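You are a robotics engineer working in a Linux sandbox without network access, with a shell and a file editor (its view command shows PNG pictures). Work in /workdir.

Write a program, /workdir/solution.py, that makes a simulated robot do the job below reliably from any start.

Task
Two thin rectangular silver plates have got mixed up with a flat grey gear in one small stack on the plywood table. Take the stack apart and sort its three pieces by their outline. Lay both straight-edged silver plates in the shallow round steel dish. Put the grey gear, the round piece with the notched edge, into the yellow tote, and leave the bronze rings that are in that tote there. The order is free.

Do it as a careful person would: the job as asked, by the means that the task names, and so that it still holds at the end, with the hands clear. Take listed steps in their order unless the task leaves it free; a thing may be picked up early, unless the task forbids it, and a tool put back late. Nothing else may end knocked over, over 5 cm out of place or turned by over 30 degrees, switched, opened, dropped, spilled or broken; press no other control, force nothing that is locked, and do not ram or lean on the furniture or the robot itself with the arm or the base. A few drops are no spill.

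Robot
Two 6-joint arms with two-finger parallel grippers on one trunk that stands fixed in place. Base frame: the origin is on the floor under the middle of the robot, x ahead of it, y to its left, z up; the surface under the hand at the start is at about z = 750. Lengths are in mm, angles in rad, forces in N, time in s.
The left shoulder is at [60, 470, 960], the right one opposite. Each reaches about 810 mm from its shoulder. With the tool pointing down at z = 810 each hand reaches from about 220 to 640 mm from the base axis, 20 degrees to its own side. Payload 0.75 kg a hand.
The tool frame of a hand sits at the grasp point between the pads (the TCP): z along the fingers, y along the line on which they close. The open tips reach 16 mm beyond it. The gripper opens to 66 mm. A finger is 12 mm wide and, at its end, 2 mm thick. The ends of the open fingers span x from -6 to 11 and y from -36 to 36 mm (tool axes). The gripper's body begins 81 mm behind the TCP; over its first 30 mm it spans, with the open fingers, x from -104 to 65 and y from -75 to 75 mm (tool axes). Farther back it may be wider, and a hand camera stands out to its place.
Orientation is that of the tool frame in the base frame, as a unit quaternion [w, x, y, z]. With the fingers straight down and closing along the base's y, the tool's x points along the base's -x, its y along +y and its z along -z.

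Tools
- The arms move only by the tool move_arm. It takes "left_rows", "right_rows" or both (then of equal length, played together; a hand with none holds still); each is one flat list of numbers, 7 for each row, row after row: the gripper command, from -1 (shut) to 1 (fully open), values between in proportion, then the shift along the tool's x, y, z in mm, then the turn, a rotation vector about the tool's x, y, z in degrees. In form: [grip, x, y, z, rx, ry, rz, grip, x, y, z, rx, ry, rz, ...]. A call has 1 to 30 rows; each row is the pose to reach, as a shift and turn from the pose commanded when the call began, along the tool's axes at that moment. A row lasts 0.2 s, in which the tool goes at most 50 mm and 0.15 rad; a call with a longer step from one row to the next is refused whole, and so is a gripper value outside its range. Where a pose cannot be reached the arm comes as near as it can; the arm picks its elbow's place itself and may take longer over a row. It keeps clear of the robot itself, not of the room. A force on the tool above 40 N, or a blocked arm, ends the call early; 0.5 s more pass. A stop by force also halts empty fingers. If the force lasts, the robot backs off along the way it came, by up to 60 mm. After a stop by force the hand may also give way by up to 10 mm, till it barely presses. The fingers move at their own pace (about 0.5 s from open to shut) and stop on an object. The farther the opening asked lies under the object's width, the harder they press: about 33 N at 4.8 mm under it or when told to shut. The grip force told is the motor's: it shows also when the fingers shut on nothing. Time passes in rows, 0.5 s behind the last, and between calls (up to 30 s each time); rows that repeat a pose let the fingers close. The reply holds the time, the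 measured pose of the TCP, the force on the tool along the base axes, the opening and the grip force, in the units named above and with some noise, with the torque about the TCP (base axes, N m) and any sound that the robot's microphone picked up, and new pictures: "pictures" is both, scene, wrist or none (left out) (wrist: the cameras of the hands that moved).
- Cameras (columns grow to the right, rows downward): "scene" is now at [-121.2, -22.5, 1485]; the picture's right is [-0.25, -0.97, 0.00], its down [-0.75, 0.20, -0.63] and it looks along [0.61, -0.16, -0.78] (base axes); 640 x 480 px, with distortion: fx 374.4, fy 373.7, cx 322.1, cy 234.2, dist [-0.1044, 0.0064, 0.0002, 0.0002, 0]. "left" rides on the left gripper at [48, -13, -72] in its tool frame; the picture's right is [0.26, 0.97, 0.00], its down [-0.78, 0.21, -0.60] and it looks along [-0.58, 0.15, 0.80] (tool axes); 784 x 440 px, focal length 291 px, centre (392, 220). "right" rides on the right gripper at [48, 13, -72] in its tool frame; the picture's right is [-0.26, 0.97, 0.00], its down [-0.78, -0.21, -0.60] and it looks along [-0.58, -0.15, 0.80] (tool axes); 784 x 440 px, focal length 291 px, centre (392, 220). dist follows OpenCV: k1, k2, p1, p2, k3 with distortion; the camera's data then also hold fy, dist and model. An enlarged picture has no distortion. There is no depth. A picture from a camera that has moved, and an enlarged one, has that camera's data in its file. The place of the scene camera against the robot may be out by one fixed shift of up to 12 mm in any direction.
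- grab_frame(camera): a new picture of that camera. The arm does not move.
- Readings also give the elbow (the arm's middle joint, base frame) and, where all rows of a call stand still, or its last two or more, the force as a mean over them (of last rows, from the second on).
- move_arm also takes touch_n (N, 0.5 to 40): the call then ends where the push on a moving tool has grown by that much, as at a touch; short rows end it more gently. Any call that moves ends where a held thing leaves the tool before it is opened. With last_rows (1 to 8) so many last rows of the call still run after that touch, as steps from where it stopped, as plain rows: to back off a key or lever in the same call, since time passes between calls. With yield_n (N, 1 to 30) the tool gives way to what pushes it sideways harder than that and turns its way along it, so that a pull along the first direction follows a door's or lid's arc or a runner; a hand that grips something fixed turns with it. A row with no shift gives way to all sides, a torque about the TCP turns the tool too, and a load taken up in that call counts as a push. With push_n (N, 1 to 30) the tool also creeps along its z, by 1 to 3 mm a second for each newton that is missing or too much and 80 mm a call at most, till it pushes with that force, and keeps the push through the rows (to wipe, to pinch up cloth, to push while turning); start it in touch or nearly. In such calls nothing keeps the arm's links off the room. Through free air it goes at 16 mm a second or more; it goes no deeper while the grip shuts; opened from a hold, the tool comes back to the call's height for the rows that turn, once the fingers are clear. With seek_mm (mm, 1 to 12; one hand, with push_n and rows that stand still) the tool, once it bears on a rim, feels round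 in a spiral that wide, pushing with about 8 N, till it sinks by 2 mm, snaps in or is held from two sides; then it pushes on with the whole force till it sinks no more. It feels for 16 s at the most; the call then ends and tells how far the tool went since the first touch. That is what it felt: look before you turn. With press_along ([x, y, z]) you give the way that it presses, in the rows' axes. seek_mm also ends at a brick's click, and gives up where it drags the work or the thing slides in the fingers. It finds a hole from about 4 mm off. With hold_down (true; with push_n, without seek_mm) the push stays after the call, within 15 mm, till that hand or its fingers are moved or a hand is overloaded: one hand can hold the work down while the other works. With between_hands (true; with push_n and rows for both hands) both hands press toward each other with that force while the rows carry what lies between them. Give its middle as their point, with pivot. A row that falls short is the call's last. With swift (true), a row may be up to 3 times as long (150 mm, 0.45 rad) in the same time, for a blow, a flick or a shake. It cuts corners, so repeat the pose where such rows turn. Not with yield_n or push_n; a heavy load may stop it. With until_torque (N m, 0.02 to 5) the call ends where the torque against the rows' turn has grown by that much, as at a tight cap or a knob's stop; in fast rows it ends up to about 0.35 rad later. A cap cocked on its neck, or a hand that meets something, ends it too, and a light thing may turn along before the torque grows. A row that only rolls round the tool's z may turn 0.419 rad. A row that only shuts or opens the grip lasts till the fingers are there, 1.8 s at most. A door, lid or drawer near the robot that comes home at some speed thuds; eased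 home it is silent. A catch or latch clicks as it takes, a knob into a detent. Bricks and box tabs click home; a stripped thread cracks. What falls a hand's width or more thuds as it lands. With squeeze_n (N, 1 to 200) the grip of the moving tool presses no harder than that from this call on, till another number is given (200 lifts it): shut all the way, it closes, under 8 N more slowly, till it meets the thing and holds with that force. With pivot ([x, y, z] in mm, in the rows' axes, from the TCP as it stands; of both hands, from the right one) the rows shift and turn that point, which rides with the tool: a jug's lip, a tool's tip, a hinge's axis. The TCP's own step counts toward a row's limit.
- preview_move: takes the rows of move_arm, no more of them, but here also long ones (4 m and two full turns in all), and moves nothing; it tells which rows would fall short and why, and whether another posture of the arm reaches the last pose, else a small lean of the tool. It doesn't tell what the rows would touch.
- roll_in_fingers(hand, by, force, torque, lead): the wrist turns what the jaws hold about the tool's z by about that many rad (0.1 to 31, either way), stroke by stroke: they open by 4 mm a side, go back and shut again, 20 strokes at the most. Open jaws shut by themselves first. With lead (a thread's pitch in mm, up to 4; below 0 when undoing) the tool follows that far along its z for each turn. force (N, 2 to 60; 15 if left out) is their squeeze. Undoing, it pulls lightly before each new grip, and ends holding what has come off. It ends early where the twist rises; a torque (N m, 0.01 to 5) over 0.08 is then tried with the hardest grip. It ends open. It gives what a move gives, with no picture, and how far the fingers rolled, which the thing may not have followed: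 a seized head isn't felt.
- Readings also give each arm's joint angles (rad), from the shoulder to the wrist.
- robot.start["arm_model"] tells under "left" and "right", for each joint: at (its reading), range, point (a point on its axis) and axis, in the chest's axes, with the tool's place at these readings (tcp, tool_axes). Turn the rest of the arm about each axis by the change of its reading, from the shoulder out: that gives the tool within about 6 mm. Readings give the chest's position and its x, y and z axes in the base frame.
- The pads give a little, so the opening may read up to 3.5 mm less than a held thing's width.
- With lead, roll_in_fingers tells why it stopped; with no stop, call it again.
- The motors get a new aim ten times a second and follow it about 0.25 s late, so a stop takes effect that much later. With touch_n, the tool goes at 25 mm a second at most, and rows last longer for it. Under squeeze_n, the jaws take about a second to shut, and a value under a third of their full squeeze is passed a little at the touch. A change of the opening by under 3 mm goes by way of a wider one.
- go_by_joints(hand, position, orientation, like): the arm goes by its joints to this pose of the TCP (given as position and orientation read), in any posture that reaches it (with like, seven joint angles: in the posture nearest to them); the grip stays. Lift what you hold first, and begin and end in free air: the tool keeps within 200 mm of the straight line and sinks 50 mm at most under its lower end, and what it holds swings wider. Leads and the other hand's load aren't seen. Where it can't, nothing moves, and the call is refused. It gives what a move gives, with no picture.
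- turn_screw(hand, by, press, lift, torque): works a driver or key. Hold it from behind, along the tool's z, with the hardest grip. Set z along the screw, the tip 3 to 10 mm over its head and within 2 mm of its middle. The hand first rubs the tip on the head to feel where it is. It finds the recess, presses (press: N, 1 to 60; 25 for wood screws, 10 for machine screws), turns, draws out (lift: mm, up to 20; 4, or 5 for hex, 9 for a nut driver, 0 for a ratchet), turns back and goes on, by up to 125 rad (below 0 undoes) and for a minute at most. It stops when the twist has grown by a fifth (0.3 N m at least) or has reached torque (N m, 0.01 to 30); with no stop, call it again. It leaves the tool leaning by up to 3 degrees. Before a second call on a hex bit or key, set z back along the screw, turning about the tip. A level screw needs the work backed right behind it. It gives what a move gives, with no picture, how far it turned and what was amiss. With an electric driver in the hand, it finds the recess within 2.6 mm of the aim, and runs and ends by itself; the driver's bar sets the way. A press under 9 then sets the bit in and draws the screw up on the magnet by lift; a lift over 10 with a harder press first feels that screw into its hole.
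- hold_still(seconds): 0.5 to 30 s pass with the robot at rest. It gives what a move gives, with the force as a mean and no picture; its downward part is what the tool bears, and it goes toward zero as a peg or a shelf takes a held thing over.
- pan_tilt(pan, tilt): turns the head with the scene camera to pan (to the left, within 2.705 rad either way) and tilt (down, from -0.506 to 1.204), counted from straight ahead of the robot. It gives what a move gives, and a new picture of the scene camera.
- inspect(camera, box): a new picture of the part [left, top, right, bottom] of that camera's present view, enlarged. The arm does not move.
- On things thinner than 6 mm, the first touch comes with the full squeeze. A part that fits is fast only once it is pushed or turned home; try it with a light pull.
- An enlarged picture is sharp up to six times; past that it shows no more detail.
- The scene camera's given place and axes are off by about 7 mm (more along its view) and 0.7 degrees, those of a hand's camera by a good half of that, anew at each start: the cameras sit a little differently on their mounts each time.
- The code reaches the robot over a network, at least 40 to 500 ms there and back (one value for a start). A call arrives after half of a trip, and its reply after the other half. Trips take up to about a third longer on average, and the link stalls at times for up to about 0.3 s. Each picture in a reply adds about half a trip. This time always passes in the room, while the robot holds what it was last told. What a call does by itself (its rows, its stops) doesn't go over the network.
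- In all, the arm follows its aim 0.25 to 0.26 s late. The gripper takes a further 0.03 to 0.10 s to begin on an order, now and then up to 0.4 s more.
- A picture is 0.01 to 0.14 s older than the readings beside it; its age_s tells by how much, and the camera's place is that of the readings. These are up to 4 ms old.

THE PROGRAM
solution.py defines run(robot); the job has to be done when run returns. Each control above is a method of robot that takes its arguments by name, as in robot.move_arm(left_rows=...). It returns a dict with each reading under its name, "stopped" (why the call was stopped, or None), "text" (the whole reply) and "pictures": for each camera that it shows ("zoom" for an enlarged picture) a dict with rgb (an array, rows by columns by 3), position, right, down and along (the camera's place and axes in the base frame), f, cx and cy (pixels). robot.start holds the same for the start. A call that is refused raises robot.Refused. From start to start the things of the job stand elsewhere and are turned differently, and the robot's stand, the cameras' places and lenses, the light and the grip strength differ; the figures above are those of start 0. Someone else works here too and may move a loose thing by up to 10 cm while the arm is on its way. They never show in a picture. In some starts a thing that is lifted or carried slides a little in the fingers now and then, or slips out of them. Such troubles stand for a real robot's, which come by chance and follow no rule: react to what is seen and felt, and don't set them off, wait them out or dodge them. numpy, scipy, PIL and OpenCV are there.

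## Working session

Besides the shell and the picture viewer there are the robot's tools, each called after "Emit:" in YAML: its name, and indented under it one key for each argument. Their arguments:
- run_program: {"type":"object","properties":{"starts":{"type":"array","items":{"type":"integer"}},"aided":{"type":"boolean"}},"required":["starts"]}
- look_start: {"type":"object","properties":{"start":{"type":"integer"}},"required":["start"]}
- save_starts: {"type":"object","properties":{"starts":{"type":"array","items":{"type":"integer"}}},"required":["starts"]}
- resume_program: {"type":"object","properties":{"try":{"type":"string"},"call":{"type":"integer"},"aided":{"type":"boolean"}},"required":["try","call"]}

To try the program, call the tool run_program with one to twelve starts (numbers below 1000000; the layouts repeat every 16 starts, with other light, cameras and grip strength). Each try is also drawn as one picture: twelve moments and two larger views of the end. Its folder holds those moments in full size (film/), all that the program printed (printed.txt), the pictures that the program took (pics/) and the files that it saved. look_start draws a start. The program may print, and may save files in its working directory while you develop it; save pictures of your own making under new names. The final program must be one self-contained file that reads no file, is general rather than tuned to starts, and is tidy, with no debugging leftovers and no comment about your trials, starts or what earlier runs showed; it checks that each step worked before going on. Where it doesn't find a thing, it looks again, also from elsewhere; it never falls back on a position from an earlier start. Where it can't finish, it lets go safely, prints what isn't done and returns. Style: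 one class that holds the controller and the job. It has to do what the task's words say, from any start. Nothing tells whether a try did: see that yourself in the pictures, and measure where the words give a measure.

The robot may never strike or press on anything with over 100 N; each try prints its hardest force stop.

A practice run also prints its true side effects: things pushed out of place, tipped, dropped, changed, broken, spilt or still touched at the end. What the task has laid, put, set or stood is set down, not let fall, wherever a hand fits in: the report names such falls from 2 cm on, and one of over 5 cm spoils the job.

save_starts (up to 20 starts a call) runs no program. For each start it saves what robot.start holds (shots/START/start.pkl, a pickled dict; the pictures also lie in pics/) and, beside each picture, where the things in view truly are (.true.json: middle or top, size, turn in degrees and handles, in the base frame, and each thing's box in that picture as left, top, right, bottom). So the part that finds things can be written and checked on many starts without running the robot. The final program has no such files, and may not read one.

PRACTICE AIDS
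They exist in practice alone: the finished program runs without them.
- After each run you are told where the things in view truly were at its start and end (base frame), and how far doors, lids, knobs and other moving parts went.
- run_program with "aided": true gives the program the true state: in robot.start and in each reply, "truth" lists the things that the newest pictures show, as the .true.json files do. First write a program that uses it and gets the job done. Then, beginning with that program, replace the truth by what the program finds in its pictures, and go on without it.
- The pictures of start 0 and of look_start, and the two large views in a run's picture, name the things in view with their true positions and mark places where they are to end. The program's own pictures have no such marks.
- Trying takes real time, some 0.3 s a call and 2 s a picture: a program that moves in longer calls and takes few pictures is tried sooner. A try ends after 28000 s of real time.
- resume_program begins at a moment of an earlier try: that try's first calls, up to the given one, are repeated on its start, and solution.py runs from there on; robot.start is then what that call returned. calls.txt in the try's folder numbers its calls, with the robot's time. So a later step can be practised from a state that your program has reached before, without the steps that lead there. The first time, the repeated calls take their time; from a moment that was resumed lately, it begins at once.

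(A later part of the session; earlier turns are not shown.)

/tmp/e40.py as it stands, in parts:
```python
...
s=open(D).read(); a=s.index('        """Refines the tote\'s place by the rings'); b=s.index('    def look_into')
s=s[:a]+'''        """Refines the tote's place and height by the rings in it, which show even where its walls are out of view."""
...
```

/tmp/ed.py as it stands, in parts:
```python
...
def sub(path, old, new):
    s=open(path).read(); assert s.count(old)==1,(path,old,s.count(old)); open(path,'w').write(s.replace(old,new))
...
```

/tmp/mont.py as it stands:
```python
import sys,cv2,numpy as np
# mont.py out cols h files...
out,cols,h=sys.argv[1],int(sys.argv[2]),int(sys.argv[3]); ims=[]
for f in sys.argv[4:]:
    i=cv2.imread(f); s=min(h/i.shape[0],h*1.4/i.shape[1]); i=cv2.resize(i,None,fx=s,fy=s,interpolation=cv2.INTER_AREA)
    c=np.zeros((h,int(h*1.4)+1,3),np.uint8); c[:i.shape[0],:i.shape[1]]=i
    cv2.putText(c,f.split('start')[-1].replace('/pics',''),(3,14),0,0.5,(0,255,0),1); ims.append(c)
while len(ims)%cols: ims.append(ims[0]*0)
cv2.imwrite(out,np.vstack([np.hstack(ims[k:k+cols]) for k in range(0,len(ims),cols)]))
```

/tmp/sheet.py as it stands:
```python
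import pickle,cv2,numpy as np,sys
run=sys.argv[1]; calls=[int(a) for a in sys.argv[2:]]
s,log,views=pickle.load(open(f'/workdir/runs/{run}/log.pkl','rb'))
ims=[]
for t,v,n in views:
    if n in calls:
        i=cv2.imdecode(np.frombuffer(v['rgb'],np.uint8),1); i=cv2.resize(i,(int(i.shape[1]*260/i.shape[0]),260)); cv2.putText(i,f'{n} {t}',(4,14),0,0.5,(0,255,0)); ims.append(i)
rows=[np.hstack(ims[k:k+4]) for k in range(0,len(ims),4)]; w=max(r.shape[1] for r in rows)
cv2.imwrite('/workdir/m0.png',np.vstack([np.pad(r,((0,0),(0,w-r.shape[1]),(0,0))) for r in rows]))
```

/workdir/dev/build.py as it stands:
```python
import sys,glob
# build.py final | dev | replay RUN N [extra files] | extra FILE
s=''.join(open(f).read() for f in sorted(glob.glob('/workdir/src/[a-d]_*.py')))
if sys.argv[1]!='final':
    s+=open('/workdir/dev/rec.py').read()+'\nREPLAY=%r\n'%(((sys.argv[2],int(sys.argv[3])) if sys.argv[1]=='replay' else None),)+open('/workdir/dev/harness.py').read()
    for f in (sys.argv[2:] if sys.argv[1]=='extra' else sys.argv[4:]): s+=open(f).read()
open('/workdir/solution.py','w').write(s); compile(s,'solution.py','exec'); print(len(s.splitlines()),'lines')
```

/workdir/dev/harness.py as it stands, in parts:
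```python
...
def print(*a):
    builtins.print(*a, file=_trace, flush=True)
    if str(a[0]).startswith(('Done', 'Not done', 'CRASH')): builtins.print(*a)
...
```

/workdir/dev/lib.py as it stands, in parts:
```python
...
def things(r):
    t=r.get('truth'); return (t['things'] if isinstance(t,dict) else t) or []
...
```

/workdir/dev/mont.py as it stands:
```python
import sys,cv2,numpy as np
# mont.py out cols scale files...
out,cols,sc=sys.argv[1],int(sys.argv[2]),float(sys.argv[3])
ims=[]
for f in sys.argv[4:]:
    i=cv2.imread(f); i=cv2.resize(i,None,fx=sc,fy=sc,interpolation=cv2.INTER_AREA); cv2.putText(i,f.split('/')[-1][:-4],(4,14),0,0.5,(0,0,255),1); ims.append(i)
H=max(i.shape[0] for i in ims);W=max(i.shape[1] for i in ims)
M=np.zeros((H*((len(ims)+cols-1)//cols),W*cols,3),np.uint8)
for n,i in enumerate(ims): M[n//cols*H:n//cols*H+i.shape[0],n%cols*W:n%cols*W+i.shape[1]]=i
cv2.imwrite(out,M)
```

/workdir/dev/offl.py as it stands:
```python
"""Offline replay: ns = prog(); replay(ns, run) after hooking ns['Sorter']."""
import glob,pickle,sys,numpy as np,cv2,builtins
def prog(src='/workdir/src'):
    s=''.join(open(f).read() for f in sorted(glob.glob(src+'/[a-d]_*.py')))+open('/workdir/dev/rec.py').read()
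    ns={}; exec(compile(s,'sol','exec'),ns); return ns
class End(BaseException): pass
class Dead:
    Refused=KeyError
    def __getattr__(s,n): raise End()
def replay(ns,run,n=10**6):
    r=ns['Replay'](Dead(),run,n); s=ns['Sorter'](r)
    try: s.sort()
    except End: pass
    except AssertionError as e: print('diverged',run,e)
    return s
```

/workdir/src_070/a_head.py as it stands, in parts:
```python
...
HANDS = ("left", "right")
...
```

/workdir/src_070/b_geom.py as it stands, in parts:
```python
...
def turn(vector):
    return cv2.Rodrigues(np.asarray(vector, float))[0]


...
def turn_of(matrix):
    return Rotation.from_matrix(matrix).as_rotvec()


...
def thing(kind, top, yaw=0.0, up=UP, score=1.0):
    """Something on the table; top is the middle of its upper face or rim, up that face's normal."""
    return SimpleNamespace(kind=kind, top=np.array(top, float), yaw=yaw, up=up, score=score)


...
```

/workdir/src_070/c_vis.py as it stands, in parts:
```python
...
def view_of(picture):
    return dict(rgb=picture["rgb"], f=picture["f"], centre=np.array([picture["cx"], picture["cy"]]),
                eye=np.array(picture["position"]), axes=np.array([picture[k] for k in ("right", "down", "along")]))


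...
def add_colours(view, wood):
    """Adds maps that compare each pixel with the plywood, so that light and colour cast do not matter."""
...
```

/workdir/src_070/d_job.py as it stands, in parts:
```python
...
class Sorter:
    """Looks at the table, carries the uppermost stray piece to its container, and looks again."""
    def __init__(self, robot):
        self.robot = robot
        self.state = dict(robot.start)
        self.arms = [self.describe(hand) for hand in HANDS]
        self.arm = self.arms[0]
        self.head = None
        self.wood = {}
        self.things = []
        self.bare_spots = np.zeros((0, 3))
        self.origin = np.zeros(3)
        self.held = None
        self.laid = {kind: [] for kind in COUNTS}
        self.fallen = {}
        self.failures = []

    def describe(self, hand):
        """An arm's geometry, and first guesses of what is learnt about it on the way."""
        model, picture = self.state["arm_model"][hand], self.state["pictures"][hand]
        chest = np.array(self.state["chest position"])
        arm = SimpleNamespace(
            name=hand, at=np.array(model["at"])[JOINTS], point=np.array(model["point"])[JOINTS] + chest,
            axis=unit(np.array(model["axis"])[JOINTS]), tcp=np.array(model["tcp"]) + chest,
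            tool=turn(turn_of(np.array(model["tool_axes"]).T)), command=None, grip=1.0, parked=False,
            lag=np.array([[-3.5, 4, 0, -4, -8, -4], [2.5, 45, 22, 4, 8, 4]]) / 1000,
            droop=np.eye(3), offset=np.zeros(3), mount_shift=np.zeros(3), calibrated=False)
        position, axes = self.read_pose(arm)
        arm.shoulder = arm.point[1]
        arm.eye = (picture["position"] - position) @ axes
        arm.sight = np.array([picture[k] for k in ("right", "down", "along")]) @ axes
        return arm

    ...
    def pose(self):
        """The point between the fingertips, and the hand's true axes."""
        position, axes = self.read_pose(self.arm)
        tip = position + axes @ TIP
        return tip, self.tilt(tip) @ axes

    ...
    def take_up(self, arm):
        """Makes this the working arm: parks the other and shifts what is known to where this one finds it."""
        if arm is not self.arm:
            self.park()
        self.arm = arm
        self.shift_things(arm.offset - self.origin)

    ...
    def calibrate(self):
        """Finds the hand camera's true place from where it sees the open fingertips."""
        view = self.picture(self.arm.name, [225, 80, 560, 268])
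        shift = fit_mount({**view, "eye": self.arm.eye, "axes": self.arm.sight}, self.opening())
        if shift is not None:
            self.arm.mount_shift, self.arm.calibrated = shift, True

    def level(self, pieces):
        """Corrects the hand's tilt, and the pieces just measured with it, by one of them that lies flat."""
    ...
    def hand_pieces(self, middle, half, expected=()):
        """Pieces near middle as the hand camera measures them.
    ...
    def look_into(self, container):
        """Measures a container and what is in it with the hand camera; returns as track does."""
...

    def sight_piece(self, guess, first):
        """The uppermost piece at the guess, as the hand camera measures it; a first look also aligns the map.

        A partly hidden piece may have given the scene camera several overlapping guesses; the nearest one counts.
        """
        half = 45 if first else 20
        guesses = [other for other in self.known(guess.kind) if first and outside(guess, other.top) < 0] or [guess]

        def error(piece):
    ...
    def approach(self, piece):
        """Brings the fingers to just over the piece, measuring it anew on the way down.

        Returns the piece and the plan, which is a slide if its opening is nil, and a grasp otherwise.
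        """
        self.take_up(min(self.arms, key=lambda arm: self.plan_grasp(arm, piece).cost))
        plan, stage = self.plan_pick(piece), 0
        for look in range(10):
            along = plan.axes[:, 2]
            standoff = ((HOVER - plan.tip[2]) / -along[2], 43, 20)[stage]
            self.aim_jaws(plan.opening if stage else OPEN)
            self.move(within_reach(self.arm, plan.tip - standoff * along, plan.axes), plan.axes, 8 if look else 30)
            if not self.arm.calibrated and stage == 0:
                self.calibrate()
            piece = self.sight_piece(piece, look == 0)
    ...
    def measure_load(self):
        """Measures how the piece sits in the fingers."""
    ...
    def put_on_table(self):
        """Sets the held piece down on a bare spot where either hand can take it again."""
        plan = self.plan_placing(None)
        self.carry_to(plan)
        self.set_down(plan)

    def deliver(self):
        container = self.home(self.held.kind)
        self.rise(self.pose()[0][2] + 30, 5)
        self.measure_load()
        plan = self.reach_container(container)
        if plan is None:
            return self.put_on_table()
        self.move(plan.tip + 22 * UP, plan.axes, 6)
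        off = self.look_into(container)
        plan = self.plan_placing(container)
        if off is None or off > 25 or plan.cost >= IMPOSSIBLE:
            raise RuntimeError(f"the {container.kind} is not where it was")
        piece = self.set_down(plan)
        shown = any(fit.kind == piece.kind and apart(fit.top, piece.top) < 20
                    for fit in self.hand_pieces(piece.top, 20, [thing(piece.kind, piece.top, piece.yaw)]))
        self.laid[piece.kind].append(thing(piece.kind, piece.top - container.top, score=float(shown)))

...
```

```bash
cd /workdir && cp solution_final_v5.py solution.py; r=$(ls -d runs/07*_start256 | tail -1); echo $r; grep -av " move \| jaws " $r/trace.txt | cut -c1-250 | head -60
```

```text
runs/073_start256
   0.8 #1 regain [] -> None 
   5.4 #3 regain [] -> None 
   9.6 #6 overview [] -> [view, [<dish [431.3  27.4 792. ] y-1 t0 s0.87>, <tote [ 499.  -186.3  800. ] y33 t0 s1.16>]] 
   9.6 #10 survey [] -> None [<dish [431.3  27.4 792. ] y-1 t0 s0.87>, <tote [ 499.  -186.3  800. ] y33 t0 s1.16>, <plate [293.9 -53.7 764. ] y0 t0 s1.00>, <other [562.5 181.5 795. ] y0 t0 s1.00>] rings 6 laid [0, 0]
   9.6 #10 plan_grasp [left, <plate [293.9 -53.7 764. ] y0 t0 s1.00>] -> <plan c1.0 [268.9 -53.7 754.9] y0 t5 opening=52.00 pitch=0.09 room=15.90> 
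   9.6 #10 plan_grasp [right, <plate [293.9 -53.7 764. ] y0 t0 s1.00>] -> <plan c0.9 [268.9 -53.7 754.9] y0 t5 opening=52.00 pitch=0.09 room=15.90> 
   9.6 #10 plan_grasp [right, <plate [293.9 -53.7 764. ] y0 t0 s1.00>] -> <plan c0.9 [268.9 -53.7 754.9] y0 t5 opening=52.00 pitch=0.09 room=15.90> 
  17.3 #12 calibrate [] -> None [-4.  -5.4 -1.3] True
  17.3 #13 hand_pieces [[293.9 -53.7 764. ], 45, [<plate [293.9 -53.7 764. ] y0 t0 s1.00>]] -> [<plate [289.  -51.5 771.2] y-2 t1 s0.92>] 
  17.3 #13 sight_piece [<plate [293.9 -53.7 764. ] y0 t0 s1.00>, True] -> <plate [289.9 -53.  771.5] y-2 t0 s0.92> droop [-1.2  0.8 -0. ] all [<plate [289.9 -53.  771.5] y-2 t0 s0.92>]
  17.3 #13 track_neighbours [<plate [289.9 -53.  771.5] y-2 t0 s0.92>] -> None 
  17.3 #13 plan_grasp [right, <plate [289.9 -53.  771.5] y-2 t0 s0.92>] -> <plan c1.4 [264.9 -52.2 762.5] y-2 t5 opening=52.00 pitch=0.09 room=23.44> 
  20.7 #15 hand_pieces [[289.9 -53.  771.5], 20, [<plate [289.9 -53.  771.5] y-2 t0 s0.92>]] -> [<plate [291.1 -53.1 771.9] y-2 t0 s0.91>] 
  20.7 #15 sight_piece [<plate [289.9 -53.  771.5] y-2 t0 s0.92>, False] -> <plate [291.  -53.1 771.9] y-2 t0 s0.91> droop [-1.1  0.8  0. ] all [<plate [291.  -53.1 771.9] y-2 t0 s0.91>]
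  20.7 #15 plan_grasp [right, <plate [291.  -53.1 771.9] y-2 t0 s0.91>] -> <plan c1.1 [266.  -52.2 762.8] y-2 t5 opening=52.00 pitch=0.09 room=23.77> 
  22.7 #17 hand_pieces [[291.  -53.1 771.9], 20, [<plate [291.  -53.1 771.9] y-2 t0 s0.91>]] -> [<plate [291.2 -52.9 771.9] y-2 t0 s0.93>] 
  22.7 #17 sight_piece [<plate [291.  -53.1 771.9] y-2 t0 s0.91>, False] -> <plate [291.2 -52.9 771.9] y-2 t0 s0.93> droop [-1.   0.9  0. ] all [<plate [291.2 -52.9 771.9] y-2 t0 s0.93>]
  22.7 #17 plan_grasp [right, <plate [291.2 -52.9 771.9] y-2 t0 s0.93>] -> <plan c1.0 [266.2 -52.  762.8] y-2 t5 opening=52.00 pitch=0.09 room=23.81> 
  29.9 #21 measure_load [] -> None [-26.9   0.   -8.7] 5
  29.9 #21 plan_placing [<dish [432.9  27.6 792. ] y-1 t0 s0.87>] -> <plan c8.1 [402.   18.5 764.6] y58 t11 room=4.33> 
  37.5 #24 measure_load [] -> None [-26.6  -1.1  -8.9] 5
  37.5 #25 look_into [<dish [432.9  27.6 792. ] y-1 t0 s0.87>] -> 1.4 <dish [432.   28.6 792. ] y-1 t0 s0.87>[] rings 6
  37.5 #25 plan_placing [<dish [432.   28.6 792. ] y-1 t0 s0.87>] -> <plan c5.6 [400.3  20.4 764.6] y58 t11 room=3.51> 
  41.1 #27 look_into [<dish [432.   28.6 792. ] y-1 t0 s0.87>] -> 1.5 <dish [433.   29.8 792. ] y-2 t0 s0.87>[] rings 6
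  41.1 #27 plan_placing [<dish [433.   29.8 792. ] y-2 t0 s0.87>] -> <plan c5.6 [401.2  21.6 764.6] y58 t11 room=3.50> 
  47.3 #31 feel_down [749.6] -> True tip [405.5  25.1 768.3] F [-3.2, -6.1, 6.6]
  55.0 #36 hand_pieces [[419.   45.1 782.7], 20, [<plate [419.   45.1 782.7] y58 t0 s1.00>]] -> [<plate [417.1  46.  769.9] y61 t3 s0.99>] 
  60.8 #39 overview [] -> [view, [<dish [431.1  27.4 792. ] y0 t0 s0.87>, <tote [ 498.9 -186.3  800. ] y33 t0 s1.16>]] 
  60.8 #43 survey [] -> None [<dish [431.1  27.4 792. ] y0 t0 s0.87>, <tote [ 498.9 -186.3  800. ] y33 t0 s1.16>, <plate [413.8  43.7 771.5] y62 t0 s1.00>, <gear [291.8 -53.2 764. ] y0 t0 s0.80>, <plate [284.3 -52.3 764. ] y-0 t0 s0.72>, <other [562.
  60.8 #43 plan_grasp [left, <gear [291.8 -53.2 764. ] y0 t0 s0.80>] -> <plan c26.9 [291.8 -53.2 753.9] y-0 t10 opening=66.00 pitch=0.17 room=20.93> 
  60.8 #43 plan_grasp [right, <gear [291.8 -53.2 764. ] y0 t0 s0.80>] -> <plan c1.0 [291.8 -53.2 753. ] y-0 t0 opening=66.00 pitch=0.00 room=30.00> 
  60.8 #43 plan_grasp [right, <gear [292.1 -53.1 764. ] y0 t0 s0.80>] -> <plan c1.0 [292.1 -53.1 753. ] y-0 t0 opening=66.00 pitch=0.00 room=30.00> 
  69.3 #45 hand_pieces [[292.1 -53.1 764. ], 45, [<gear [292.1 -53.1 764. ] y0 t0 s0.80>]] -> [<gear [289.9 -51.2 769. ] y0 t4 s0.92>, <plate [289.5 -51.3 756.8] y-2 t1 s0.75>] 
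  69.3 #45 sight_piece [<gear [292.1 -53.1 764. ] y0 t0 s0.80>, True] -> <gear [291.1 -51.1 769. ] y0 t0 s0.92> droop [-1.8  0.3 -0. ] all [<plate [415.9  45.4 771.5] y62 t0 s1.00>, <gear [291.1 -51.1 769. ] y0 t0 s0.92>, <plate [290.8 -51.1 756.8] y
  69.3 #45 track_neighbours [<gear [291.1 -51.1 769. ] y0 t0 s0.92>] -> None 
  69.3 #45 plan_grasp [right, <gear [291.1 -51.1 769. ] y0 t0 s0.92>] -> <plan c1.0 [291.1 -51.1 758. ] y-0 t0 opening=66.00 pitch=0.00 room=30.00> 
  72.7 #47 hand_pieces [[291.1 -51.1 769. ], 20, [<gear [291.1 -51.1 769. ] y0 t0 s0.92>]] -> [<gear [291.8 -51.  769.1] y0 t2 s0.84>, <plate [291.5 -51.1 756.4] y-2 t0 s0.72>] 
  72.7 #47 sight_piece [<gear [291.1 -51.1 769. ] y0 t0 s0.92>, False] -> <gear [291.7 -50.8 769.1] y0 t0 s0.84> droop [-1.4  0.1 -0. ] all [<plate [416.5  45.7 771.5] y62 t0 s1.00>, <gear [291.7 -50.8 769.1] y0 t0 s0.84>, <plate [291.4 -50.8 756.4] 
  72.7 #47 plan_grasp [right, <gear [291.7 -50.8 769.1] y0 t0 s0.84>] -> <plan c0.9 [291.7 -50.8 758.1] y-0 t0 opening=66.00 pitch=0.00 room=30.00> 
  75.0 #49 hand_pieces [[291.7 -50.8 769.1], 20, [<gear [291.7 -50.8 769.1] y0 t0 s0.84>]] -> [<gear [291.8 -50.9 768.8] y0 t1 s0.79>, <plate [291.4 -50.9 756.4] y178 t0 s0.71>] 
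  75.0 #49 sight_piece [<gear [291.7 -50.8 769.1] y0 t0 s0.84>, False] -> <gear [291.8 -51.  768.8] y0 t0 s0.79> droop [-1.8  0.2 -0. ] all [<plate [416.7  45.6 771.5] y62 t0 s1.00>, <gear [291.8 -51.  768.8] y0 t0 s0.79>, <plate [291.5 -51.  756.4] 
  75.0 #49 plan_grasp [right, <gear [291.8 -51.  768.8] y0 t0 s0.79>] -> <plan c0.9 [291.8 -51.  757.8] y-0 t0 opening=66.00 pitch=0.00 room=30.00> 
  82.7 #53 measure_load [] -> None [ -0.3   0.  -11.5] 0
  82.7 #53 plan_placing [<tote [ 501.8 -184.4  800. ] y33 t0 s1.16>] -> <plan c5.1 [ 510.6 -202.5  754.5] y33 t0 room=3.03> 
  93.6 #56 measure_load [] -> None [  0.2  -1.3 -11.7] -2
  93.6 #57 look_into [<tote [ 501.8 -184.4  800. ] y33 t0 s1.16>] -> 2.7 <tote [ 502.7 -181.9  800. ] y32 t0 s1.16>[] rings 6
  93.6 #57 plan_placing [<tote [ 502.7 -181.9  800. ] y32 t0 s1.16>] -> <plan c1.4 [ 510.8 -201.9  754.3] y32 t2 room=3.67> 
  98.9 #59 look_into [<tote [ 502.7 -181.9  800. ] y32 t0 s1.16>] -> 0.9 <tote [ 503.5 -181.7  800. ] y31 t0 s1.16>[] rings 6
  98.9 #59 plan_placing [<tote [ 503.5 -181.7  800. ] y31 t0 s1.16>] -> <plan c1.2 [ 511.7 -201.7  754.3] y31 t2 room=3.99> 
 104.4 #61 feel_down [739.3] -> True tip [ 515.4 -199.6  758.1] F [1.7, -0.1, 4.2]
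 112.1 #66 hand_pieces [[ 516.  -200.7  769.9], 20, [<gear [ 516.  -200.7  769.9] y31 t0 s1.00>]] -> [<gear [ 515.2 -199.9  769.9] y0 t2 s1.00>] 
Not done: 1 plate not seen laid in the dish
```

```bash
cd /workdir && cat > dev/short.py <<'E'


ROUNDS = 1
def _hook():
    plan = Sorter.plan_grasp
    def plan_grasp(self, arm, piece):
        p = plan(self, arm, piece); p.cost += 30 * (arm.name == 'right'); return p
    Sorter.plan_grasp = plan_grasp
Sorter.dev_hook = staticmethod(_hook)
E
python3 dev/build.py extra dev/short.py
```

```text
1574 lines
```

Emit:
run_program:
  starts: [256]
  aided: true

```text
start 256: the program ran to its end; ended at 59 s after 36 calls; force stops 0; side effects: none; picture: runs/074_start256/film.png
truly, at the start (base frame, mm): lot plate middle [290.0, -50.0, 769.0], turned 0.0 degrees; steel parts dish middle [430.0, 30.0, 771.0], turned 0.0 degrees; spur gear middle [290.0, -50.0, 761.0], turned 0.0 degrees; odd parts tote middle [498.0, -182.0, 775.0], turned -147.0 degrees; lot plate middle [290.0, -50.0, 752.0], turned 0.0 degrees; coil bobbin middle [550.0, 180.0, 768.0], turned 0.0 degrees; bronze bush middle [490.0, -117.0, 760.0], turned -127.0 degrees; bronze bush middle [438.0, -156.0, 760.0], turned -160.0 degrees; bronze bush middle [468.0, -201.0, 760.0], turned -152.0 degrees; bronze bush middle [503.0, -245.0, 760.0], turned -162.0 degrees; bronze bush middle [527.0, -163.0, 760.0], turned -170.0 degrees; bronze bush middle [555.0, -213.0, 760.0], turned -123.0 degrees
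truly, at the end (base frame, mm): lot plate middle [435.0, 51.0, 766.0], turned -12.0 degrees; steel parts dish middle [430.0, 30.0, 771.0], turned 0.0 degrees; spur gear middle [291.0, -52.0, 761.0], turned 1.0 degrees; odd parts tote middle [498.0, -182.0, 775.0], turned -147.0 degrees; lot plate middle [290.0, -50.0, 752.0], turned 0.0 degrees; bronze bush middle [503.0, -245.0, 760.0], turned -162.0 degrees; bronze bush middle [468.0, -201.0, 760.0], turned -152.0 degrees; bronze bush middle [438.0, -156.0, 760.0], turned -160.0 degrees
Not done: 1 plate not seen laid in the dish; 1 gear not seen laid in the tote
```

```bash
cd /workdir && cp solution_final_v5.py solution.py; r=$(ls -d runs/07*_start256 | tail -1); echo $r; grep -av " move \| jaws \|plan_grasp" $r/trace.txt | cut -c1-230 | head -40
```

```text
runs/074_start256
   0.8 #1 regain [] -> None 
   5.4 #3 regain [] -> None 
   9.6 #6 overview [] -> [view, [<dish [431.3  27.4 792. ] y-0 t0 s0.87>, <tote [ 498.9 -186.3  800. ] y33 t0 s1.16>]] 
   9.6 #10 survey [] -> None [<dish [431.3  27.4 792. ] y-0 t0 s0.87>, <tote [ 498.9 -186.3  800. ] y33 t0 s1.16>, <plate [293.9 -53.7 764. ] y0 t0 s1.00>, <other [562.5 181.5 795. ] y0 t0 s1.00>] rings 6 laid [0, 0]
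  18.1 #12 calibrate [] -> None [-7.3  1.4  2.7] True
  18.1 #13 hand_pieces [[293.9 -53.7 764. ], 45, [<plate [293.9 -53.7 764. ] y0 t0 s1.00>]] -> [<plate [284.6 -48.8 771.3] y-0 t3 s0.97>] 
  18.1 #13 sight_piece [<plate [293.9 -53.7 764. ] y0 t0 s1.00>, True] -> <plate [287.9 -47.  772.7] y-0 t0 s0.97> droop [ 3.1  0.4 -0. ] all [<plate [287.9 -47.  772.7] y-0 t0 s0.97>]
  18.1 #13 track_neighbours [<plate [287.9 -47.  772.7] y-0 t0 s0.97>] -> None 
  21.4 #15 hand_pieces [[287.9 -47.  772.7], 20, [<plate [287.9 -47.  772.7] y-0 t0 s0.97>]] -> [<plate [288.8 -47.5 773.3] y0 t0 s1.00>] 
  21.4 #15 sight_piece [<plate [287.9 -47.  772.7] y-0 t0 s0.97>, False] -> <plate [288.7 -47.6 773.2] y0 t0 s1.00> droop [ 2.9  0.5 -0. ] all [<plate [288.7 -47.6 773.2] y0 t0 s1.00>]
  23.9 #17 hand_pieces [[288.7 -47.6 773.2], 20, [<plate [288.7 -47.6 773.2] y0 t0 s1.00>]] -> [<plate [289.1 -47.9 773.1] y0 t0 s0.97>] 
  23.9 #17 sight_piece [<plate [288.7 -47.6 773.2] y0 t0 s1.00>, False] -> <plate [289.1 -47.9 773.1] y0 t0 s0.97> droop [ 2.7  0.5 -0. ] all [<plate [289.1 -47.9 773.1] y0 t0 s0.97>]
  32.0 #22 measure_load [] -> None [-26.    1.7  -4.1] 5
  32.0 #22 plan_placing [<dish [431.5  32.5 792. ] y-0 t0 s0.87>] -> <plan c4.5 [412.4  58.6 763.9] y-15 t5 room=6.69> 
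  40.1 #25 measure_load [] -> None [-26.4   2.   -4.2] 5
  40.1 #26 look_into [<dish [431.5  32.5 792. ] y-0 t0 s0.87>] -> 2.6 <dish [429.3  31.  792. ] y-2 t0 s0.87>[] rings 6
  40.1 #26 plan_placing [<dish [429.3  31.  792. ] y-2 t0 s0.87>] -> <plan c1.7 [409.8  56.9 763.9] y-15 t5 room=6.65> 
  43.5 #28 look_into [<dish [429.3  31.  792. ] y-2 t0 s0.87>] -> 0.9 <dish [430.1  31.5 792. ] y-2 t0 s0.87>[] rings 6
  43.5 #28 plan_placing [<dish [430.1  31.5 792. ] y-2 t0 s0.87>] -> <plan c1.6 [410.5  57.2 763.9] y-15 t5 room=6.65> 
  47.6 #30 feel_down [748.9] -> True tip [410.3  57.6 766.9] F [0.7, -2.0, 9.2]
  55.1 #35 hand_pieces [[435.8  52.8 773.3], 20, [<plate [435.8  52.8 773.3] y-15 t0 s1.00>]] -> [<plate [433.3  52.1 768.6] y-12 t1 s0.96>] 
Not done: 1 plate not seen laid in the dish; 1 gear not seen laid in the tote
```

```bash
cd /workdir && cat > /tmp/dish2.py <<'E'
import sys; sys.path.insert(0,'/workdir/dev')
from offl import *
import json,os,pickle
ns=prog(); globals().update({k:v for k,v in ns.items() if not k.startswith('__')})
np.set_printoptions(precision=2,suppress=True)
P='/workdir/runs/072_start256/pics/'
start,log,views=pickle.load(open('/workdir/runs/074_start256/log.pkl','rb'))
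class R:
    def load(r,n):
        p=json.load(open(P+n+'.json')); p['rgb']=cv2.imread(P+n+'.png')[...,::-1].copy(); r.p=p
    def grab_frame(r,camera): return {'pictures':{camera:r.p}}
    def inspect(r,camera,box): return {'pictures':{'zoom':r.p}}
r=R(); r.start=start; s=Sorter(r); arm=s.arm
def at(n):
    r.load(n); v=view_of(r.p)
    axes = turn(turn_of(v["axes"].T @ arm.sight)); pos=v['eye']-axes@arm.eye
    s.state['left_position']=pos; s.state['left_orientation']=np.roll(Rotation.from_matrix(axes).as_quat(),1)
at('014_zoom'); s.state['left_opening']=66; s.calibrate(); print('mount',arm.mount_shift)
s.things=[thing('dish',[430,30,792])]
for n,mid in (('015_zoom',[290,-50,770]),('017_zoom',[290,-50,770]),('020_zoom',[290,-50,770]),('044_zoom',[425,15,770]),('048_zoom',[425,15,770]),('050_zoom',[425,15,770])):
    at(n); ps=s.hand_pieces(np.array(mid,float),45); s.level(ps); print(n,[(p.kind,p.top,round(p.score,2)) for p in ps],np.degrees(turn_of(arm.droop)),s.wood)
s.held=SimpleNamespace(kind='plate',pitch=0.09,offset=np.array([-26,0,-6.]))
for z,l in (('060_zoom','061_left'),('319_zoom','320_left'),('358_zoom','359_left')):
    at(z); s.measure_load(); print(s.held, s.wood)
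    at(l); s.things=[thing('dish',[430,30,792])]; print(l,s.look_into(s.things[0]),s.things[0].top, s.pose()[0])
E
python3 /tmp/dish2.py
```

```text
mount [0. 0. 0.]
015_zoom [('plate', array([286.2 , -47.58, 769.84]), np.float64(0.92))] [ 0.27 -1.35  0.  ] {'left': 0.5959141254425049}
017_zoom [('plate', array([287.02, -47.65, 770.11]), np.float64(0.92))] [ 0.18 -1.35  0.  ] {'left': 0.5960740447044373}
020_zoom [('plate', array([287.64, -47.25, 770.34]), np.float64(0.92))] [ 0.07 -1.32  0.  ] {'left': 0.5987942218780518}
044_zoom [('plate', array([410.44,  33.25, 772.91]), np.float64(1.0)), ('plate', array([405.5 ,  48.52, 743.49]), np.float64(0.57))] [ 4.73  0.8  -0.05] {'left': 0.6068342328071594}
048_zoom [('plate', array([409.92,  32.38, 772.75]), np.float64(1.0))] [ 4.4   1.11 -0.07] {'left': 0.6044433116912842}
050_zoom [('plate', array([409.74,  31.7 , 772.96]), np.float64(0.98))] [ 4.13  0.9  -0.06] {'left': 0.60545814037323}
namespace(kind='plate', pitch=np.float64(0.014799834961184593), offset=array([-30.94,  -2.59,  -4.54])) {'left': 0.607596755027771}
061_left 6.054523595559979 [431.11  35.95 792.  ] [420.38  58.75 808.43]
namespace(kind='plate', pitch=np.float64(0.12617848009794275), offset=array([-30.2,  -0.6,  -2.2])) {'left': 0.6054866909980774}
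320_left 7.447323218432176 [423.01  32.57 792.  ] [414.33  60.72 811.36]
namespace(kind='plate', pitch=np.float64(0.12785153798735796), offset=array([-28.88,  -0.6 ,  -3.87])) {'left': 0.6106811165809631}
359_left 7.142250901982265 [423.03  31.57 792.  ] [415.82  58.45 809.66]
```

```bash
cd /workdir && sed -i "s/^s.things=\[thing('dish',\[430,30,792\])\]$/at('043_zoom'); s.calibrate(); print('mount',arm.mount_shift)\ns.things=[thing('dish',[430,30,792])]/" /tmp/dish2.py && python3 /tmp/dish2.py; python3 /tmp/sheet.py 074_start256 12; cp m0.png /tmp/a.png; python3 /tmp/mont.py m0.png 3 280 runs/072_start256/pics/014_zoom.png runs/072_start256/pics/043_zoom.png /tmp/a.png
```

```text
mount [0. 0. 0.]
mount [-7.32  1.36  2.75]
015_zoom [('plate', array([293.47, -50.07, 767.84]), np.float64(0.92))] [ 0.27 -1.35  0.  ] {'left': 0.5959141254425049}
017_zoom [('plate', array([294.18, -50.34, 767.97]), np.float64(0.92))] [ 0.18 -1.36  0.  ] {'left': 0.5960740447044373}
020_zoom [('plate', array([294.81, -49.91, 768.21]), np.float64(0.93))] [ 0.06 -1.31  0.  ] {'left': 0.5987942218780518}
044_zoom [('plate', array([408.48,  26.03, 770.26]), np.float64(1.0))] [ 4.73  0.8  -0.05] {'left': 0.6068342328071594}
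048_zoom [('plate', array([407.9 ,  25.19, 770.07]), np.float64(1.0))] [ 4.41  1.12 -0.07] {'left': 0.6044433116912842}
050_zoom [('plate', array([407.72,  24.52, 770.23]), np.float64(0.98))] [ 4.13  0.9  -0.06] {'left': 0.60545814037323}
namespace(kind='plate', pitch=np.float64(-0.004515902542334084), offset=array([-24.4 ,  -0.59,  -2.93])) {'left': 0.607596755027771}
061_left 1.6076869031641126 [429.02  28.72 792.  ] [420.38  58.75 808.43]
namespace(kind='plate', pitch=np.float64(0.07540902234149789), offset=array([-27.49,  -0.22,  -0.95])) {'left': 0.6054866909980774}
320_left 2.123386258067729 [430.81  31.96 792.  ] [414.33  60.72 811.36]
namespace(kind='plate', pitch=np.float64(-0.014470032380054655), offset=array([-26.36,  -0.13,  -4.1 ])) {'left': 0.6106811165809631}
359_left 1.0624420569905284 [430.65  30.84 792.  ] [415.82  58.45 809.66]
```

View /workdir/m0.png

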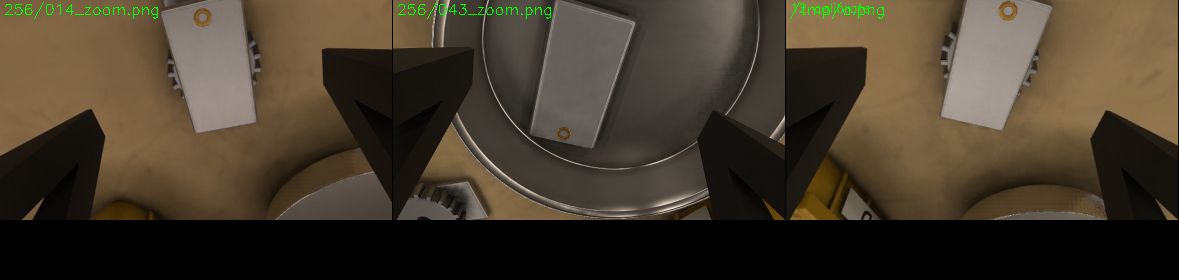

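```bash
cd /workdir && sed -i "/^at('014_zoom')/d; s/('015_zoom',\[290,-50,770\]),('017_zoom',\[290,-50,770\]),('020_zoom',\[290,-50,770\]),//; s/^at('043_zoom'); /at('043_zoom'); s.state['left_opening']=66; /" /tmp/dish2.py && python3 /tmp/dish2.py
cat > /tmp/wood.py <<'E'
import sys; sys.path.insert(0,'/workdir/dev')
from offl import *
import json,os,pickle
ns=prog(); globals().update({k:v for k,v in ns.items() if not k.startswith('__')})
def stats(rgb):
    rgb = cv2.GaussianBlur(rgb.astype(np.float32), (0, 0), 0.8); warm = (rgb[..., 0] + rgb[..., 1]) / 2; ratio = (rgb[..., 2] + 1) / (warm + 1)
    woody = (ratio > 0.45) & (ratio < 0.84) & (warm > 45) & (rgb[..., 0] > 0.92 * rgb[..., 1])
    return woody.mean(), np.median(ratio[woody]) if woody.any() else 0, *(np.percentile(ratio[woody],[25,75]) if woody.any() else (0,0))
rows=[]; done=set()
for r in sorted(glob.glob('/workdir/runs/*_start*')):
    n=int(r.split('start')[1])
    if n in done or not os.path.exists(r+'/pics/000_left.png'): continue
    done.add(n)
    for h in HANDS:
        a=stats(cv2.imread(f'{r}/pics/000_{h}.png')[...,::-1])
        later=[p for p in sorted(glob.glob(f'{r}/pics/*_{h}.png'))[1:] ]
        b=[stats(cv2.imread(p)[...,::-1]) for p in later[:4]]; b=[x[2] for x in b if x[0]>0.2]
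        rows.append((n,h,*a,np.median(b) if b else np.nan))
A=np.array([x[2:] for x in rows]); print(len(rows)); np.set_printoptions(precision=3,suppress=True)
print('share pct',np.percentile(A[:,0],[0,1,5,25,50,100])); print('wood pct',np.percentile(A[:,1],[0,1,50,99,100]))
d=A[:,1]-A[:,4]; print('start - later',np.nanpercentile(d,[0,1,5,50,95,99,100]))
for x in sorted(rows,key=lambda x:x[2])[:8]: print(x[:2],np.array(x[2:]))
print('largest differences'); 
for k in np.argsort(-np.nan_to_num(np.abs(d)))[:6]: print(rows[k][:2],A[k])
E
python3 /tmp/wood.py
```

```text
mount [-7.32  1.36  2.75]
044_zoom [('plate', array([408.48,  26.02, 770.28]), np.float64(1.0))] [4.73 0.81 0.  ] {'left': 0.8476853966712952}
048_zoom [('plate', array([407.92,  25.19, 770.07]), np.float64(1.0))] [ 4.43  1.13 -0.02] {'left': 0.851448655128479}
050_zoom [('plate', array([407.74,  24.52, 770.26]), np.float64(0.96))] [ 4.1   0.93 -0.01] {'left': 0.8497399091720581}
namespace(kind='plate', pitch=np.float64(-0.003740443131664739), offset=array([-24.39,  -0.63,  -2.99])) {'left': 0.8489078283309937}
061_left None [430.  30. 792.] [420.38  58.75 808.43]
namespace(kind='plate', pitch=np.float64(0.07276623898524777), offset=array([-27.56,  -0.23,  -0.9 ])) {'left': 0.8558793067932129}
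320_left None [430.  30. 792.] [414.33  60.72 811.36]
namespace(kind='plate', pitch=np.float64(-0.014988323827846577), offset=array([-26.36,  -0.14,  -4.1 ])) {'left': 0.8561702966690063}
359_left None [430.  30. 792.] [415.82  58.45 809.66]
368
share pct [0.155 0.174 0.205 0.247 0.274 0.393]
wood pct [0.583 0.602 0.684 0.78  0.805]
start - later [-0.012 -0.005 -0.002  0.005  0.015  0.018  0.036]
(240, 'right') [0.155 0.691 0.679 0.7     nan]
(106, 'right') [0.16  0.697 0.69  0.708 0.694]
(214, 'right') [0.167 0.706 0.699 0.715   nan]
(126, 'left') [0.168 0.743 0.736 0.75  0.742]
(174, 'left') [0.177 0.711 0.704 0.719 0.703]
(128, 'right') [0.18  0.745 0.729 0.753 0.739]
(238, 'left') [0.18  0.684 0.679 0.693 0.681]
(0, 'right') [0.187 0.679 0.664 0.688 0.672]
largest differences
(213, 'right') [0.27  0.711 0.702 0.719 0.675]
(197, 'right') [0.29  0.699 0.693 0.707 0.677]
(165, 'right') [0.31  0.708 0.703 0.716 0.69 ]
(169, 'right') [0.274 0.719 0.706 0.728 0.701]
(253, 'right') [0.253 0.729 0.719 0.737 0.71 ]
(101, 'right') [0.336 0.656 0.65  0.665 0.638]
```

```bash
cd /workdir && cat > /tmp/e2.py <<'E'
exec(open('/tmp/ed.py').read().split("sub(A,")[0])
sub(D,'''        self.wood = {}
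''','''        self.wood = {hand: add_colours(view_of(self.state["pictures"][hand]), None)["wood"] for hand in HANDS}
''')
sub(D,'mount_shift=np.zeros(3), calibrated=False)','mount_shift=np.zeros(3), calibrated=False, put_back=[])')
sub(D,'''        self.take_up(min(self.arms, key=lambda arm: self.plan_grasp(arm, piece).cost))
''','''        self.take_up(self.best_arm(piece))
''')
sub(D,'''    def sight_piece(self, guess, first):''','''    def best_arm(self, piece):
        """The arm that grips the piece most easily; having had to put such a piece back counts against it."""
        return min(self.arms, key=lambda arm: self.plan_grasp(arm, piece).cost + 5 * arm.put_back.count(piece.kind))

    def sight_piece(self, guess, first):''')
sub(D,'''        if plan is None:
            return self.put_on_table()
''','''        if plan is None:
            print(f"The {container.kind} is out of sight or reach; the {self.held.kind} is put back to be taken anew.")
            self.arm.put_back.append(self.held.kind)
            return self.put_on_table()
''')
E
python3 /tmp/e2.py && cat > dev/fell.py <<'E'


def _hook():
    init = Sorter.__init__
    def __init__(self, robot):
        init(self, robot); self.fallen['plate'] = np.array([420.0, 20, 800]); print('wood', self.wood)
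    Sorter.__init__ = __init__
Sorter.dev_hook = staticmethod(_hook)
E
python3 dev/build.py replay 074_start256 0 dev/fell.py; sed -n 24,29p runs/072_start256/calls.txt
```

```text
1579 lines
24 40.5 s move_arm
25 41.3 s go_by_joints
26 43.6 s move_arm
27 48.6 s move_arm
28 49.7 s pan_tilt
29 49.8 s inspect
```

Emit:
resume_program:
  try: "072_start256"
  call: 27

```text
start 256: the program ran to its end; ended at 261 s after 128 calls; force stops 0; side effects: none; picture: runs/075_start256/film.png
truly, at the start (base frame, mm): lot plate middle [290.0, -50.0, 769.0], turned 0.0 degrees; steel parts dish middle [430.0, 30.0, 771.0], turned 0.0 degrees; spur gear middle [290.0, -50.0, 761.0], turned 0.0 degrees; odd parts tote middle [498.0, -182.0, 775.0], turned -147.0 degrees; lot plate middle [290.0, -50.0, 752.0], turned 0.0 degrees; coil bobbin middle [550.0, 180.0, 768.0], turned 0.0 degrees; bronze bush middle [490.0, -117.0, 760.0], turned -127.0 degrees; bronze bush middle [438.0, -156.0, 760.0], turned -160.0 degrees; bronze bush middle [468.0, -201.0, 760.0], turned -152.0 degrees; bronze bush middle [503.0, -245.0, 760.0], turned -162.0 degrees; bronze bush middle [527.0, -163.0, 760.0], turned -170.0 degrees; bronze bush middle [555.0, -213.0, 760.0], turned -123.0 degrees
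truly, at the end (base frame, mm): lot plate middle [410.0, 41.0, 766.0], turned 66.0 degrees; steel parts dish middle [430.0, 33.0, 771.0], turned 4.0 degrees; spur gear middle [513.0, -202.0, 760.0], turned 29.0 degrees; odd parts tote middle [498.0, -182.0, 775.0], turned -147.0 degrees; lot plate middle [448.0, 23.0, 766.0], turned -119.0 degrees; bronze bush middle [503.0, -245.0, 760.0], turned -162.0 degrees; bronze bush middle [468.0, -201.0, 760.0], turned -152.0 degrees; bronze bush middle [438.0, -156.0, 760.0], turned -160.0 degrees
Done: all three pieces are sorted.
```

```bash
cd /workdir && r=$(ls -d runs/07*_start256 | tail -1); echo $r; grep -a "wood\|calibrate\|look_into\|Trying\|fell\|put back" $r/trace.txt | cut -c1-170
```

```text
runs/075_start256
wood {'left': 0.611411988735199, 'right': 0.5999380350112915}
The plate fell into the dish; it is taken up to be laid down properly.
  65.1 #12 calibrate [] -> None [-7.3  1.3  2.6] True
  84.2 #27 look_into [<dish [428.8  28.7 792. ] y-4 t0 s0.87>] -> 0.6 <dish [428.9  29.3 792. ] y-5 t0 s0.87>[] rings 6
  88.0 #29 look_into [<dish [428.9  29.3 792. ] y-5 t0 s0.87>] -> 0.6 <dish [429.   28.7 792. ] y-6 t0 s0.87>[] rings 6
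 118.0 #47 calibrate [] -> None [-4.  -5.4 -1.3] True
Trying again: the gear slipped out of the fingers
 175.7 #79 look_into [<tote [ 501.8 -184.5  800. ] y33 t0 s1.16>] -> 3.0 <tote [ 502.5 -181.5  800. ] y32 t0 s1.16>[] rings 6
 181.1 #81 look_into [<tote [ 502.5 -181.5  800. ] y32 t0 s1.16>] -> 0.9 <tote [ 503.3 -181.9  800. ] y31 t0 s1.16>[] rings 6
 234.5 #112 look_into [<dish [432.6  34.7 792. ] y0 t0 s0.87>] -> 5.5 <dish [430.5  29.6 792. ] y-2 t0 s0.87>[<plate [406.9  39.  771.5] y64 t0 s1.00>] rings 6
 237.8 #114 look_into [<dish [430.5  29.6 792. ] y-2 t0 s0.87>] -> 0.4 <dish [430.2  29.9 792. ] y-4 t0 s0.87>[<plate [407.   40.1 771.5] y61 t0 s1.00>] rings 6
```

```bash
cd /workdir && python3 dev/build.py final && awk 'length>120{print FILENAME": "FNR": "length}' solution.py; cp -r src src_076; cp solution.py solution_cand_v6.py; diff solution_final_v5.py solution.py
```

```text
1472 lines
673c673
<         self.wood = {}
---
>         self.wood = {hand: add_colours(view_of(self.state["pictures"][hand]), None)["wood"] for hand in HANDS}
691c691
<             droop=np.eye(3), offset=np.zeros(3), mount_shift=np.zeros(3), calibrated=False)
---
>             droop=np.eye(3), offset=np.zeros(3), mount_shift=np.zeros(3), calibrated=False, put_back=[])
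1175a1176,1179
>     def best_arm(self, piece):
>         """The arm that grips the piece most easily; having had to put such a piece back counts against it."""
>         return min(self.arms, key=lambda arm: self.plan_grasp(arm, piece).cost + 5 * arm.put_back.count(piece.kind))
> 
1215c1219
<         self.take_up(min(self.arms, key=lambda arm: self.plan_grasp(arm, piece).cost))
---
>         self.take_up(self.best_arm(piece))
1395a1400,1401
>             print(f"The {container.kind} is out of sight or reach; the {self.held.kind} is put back to be taken anew.")
>             self.arm.put_back.append(self.held.kind)
```

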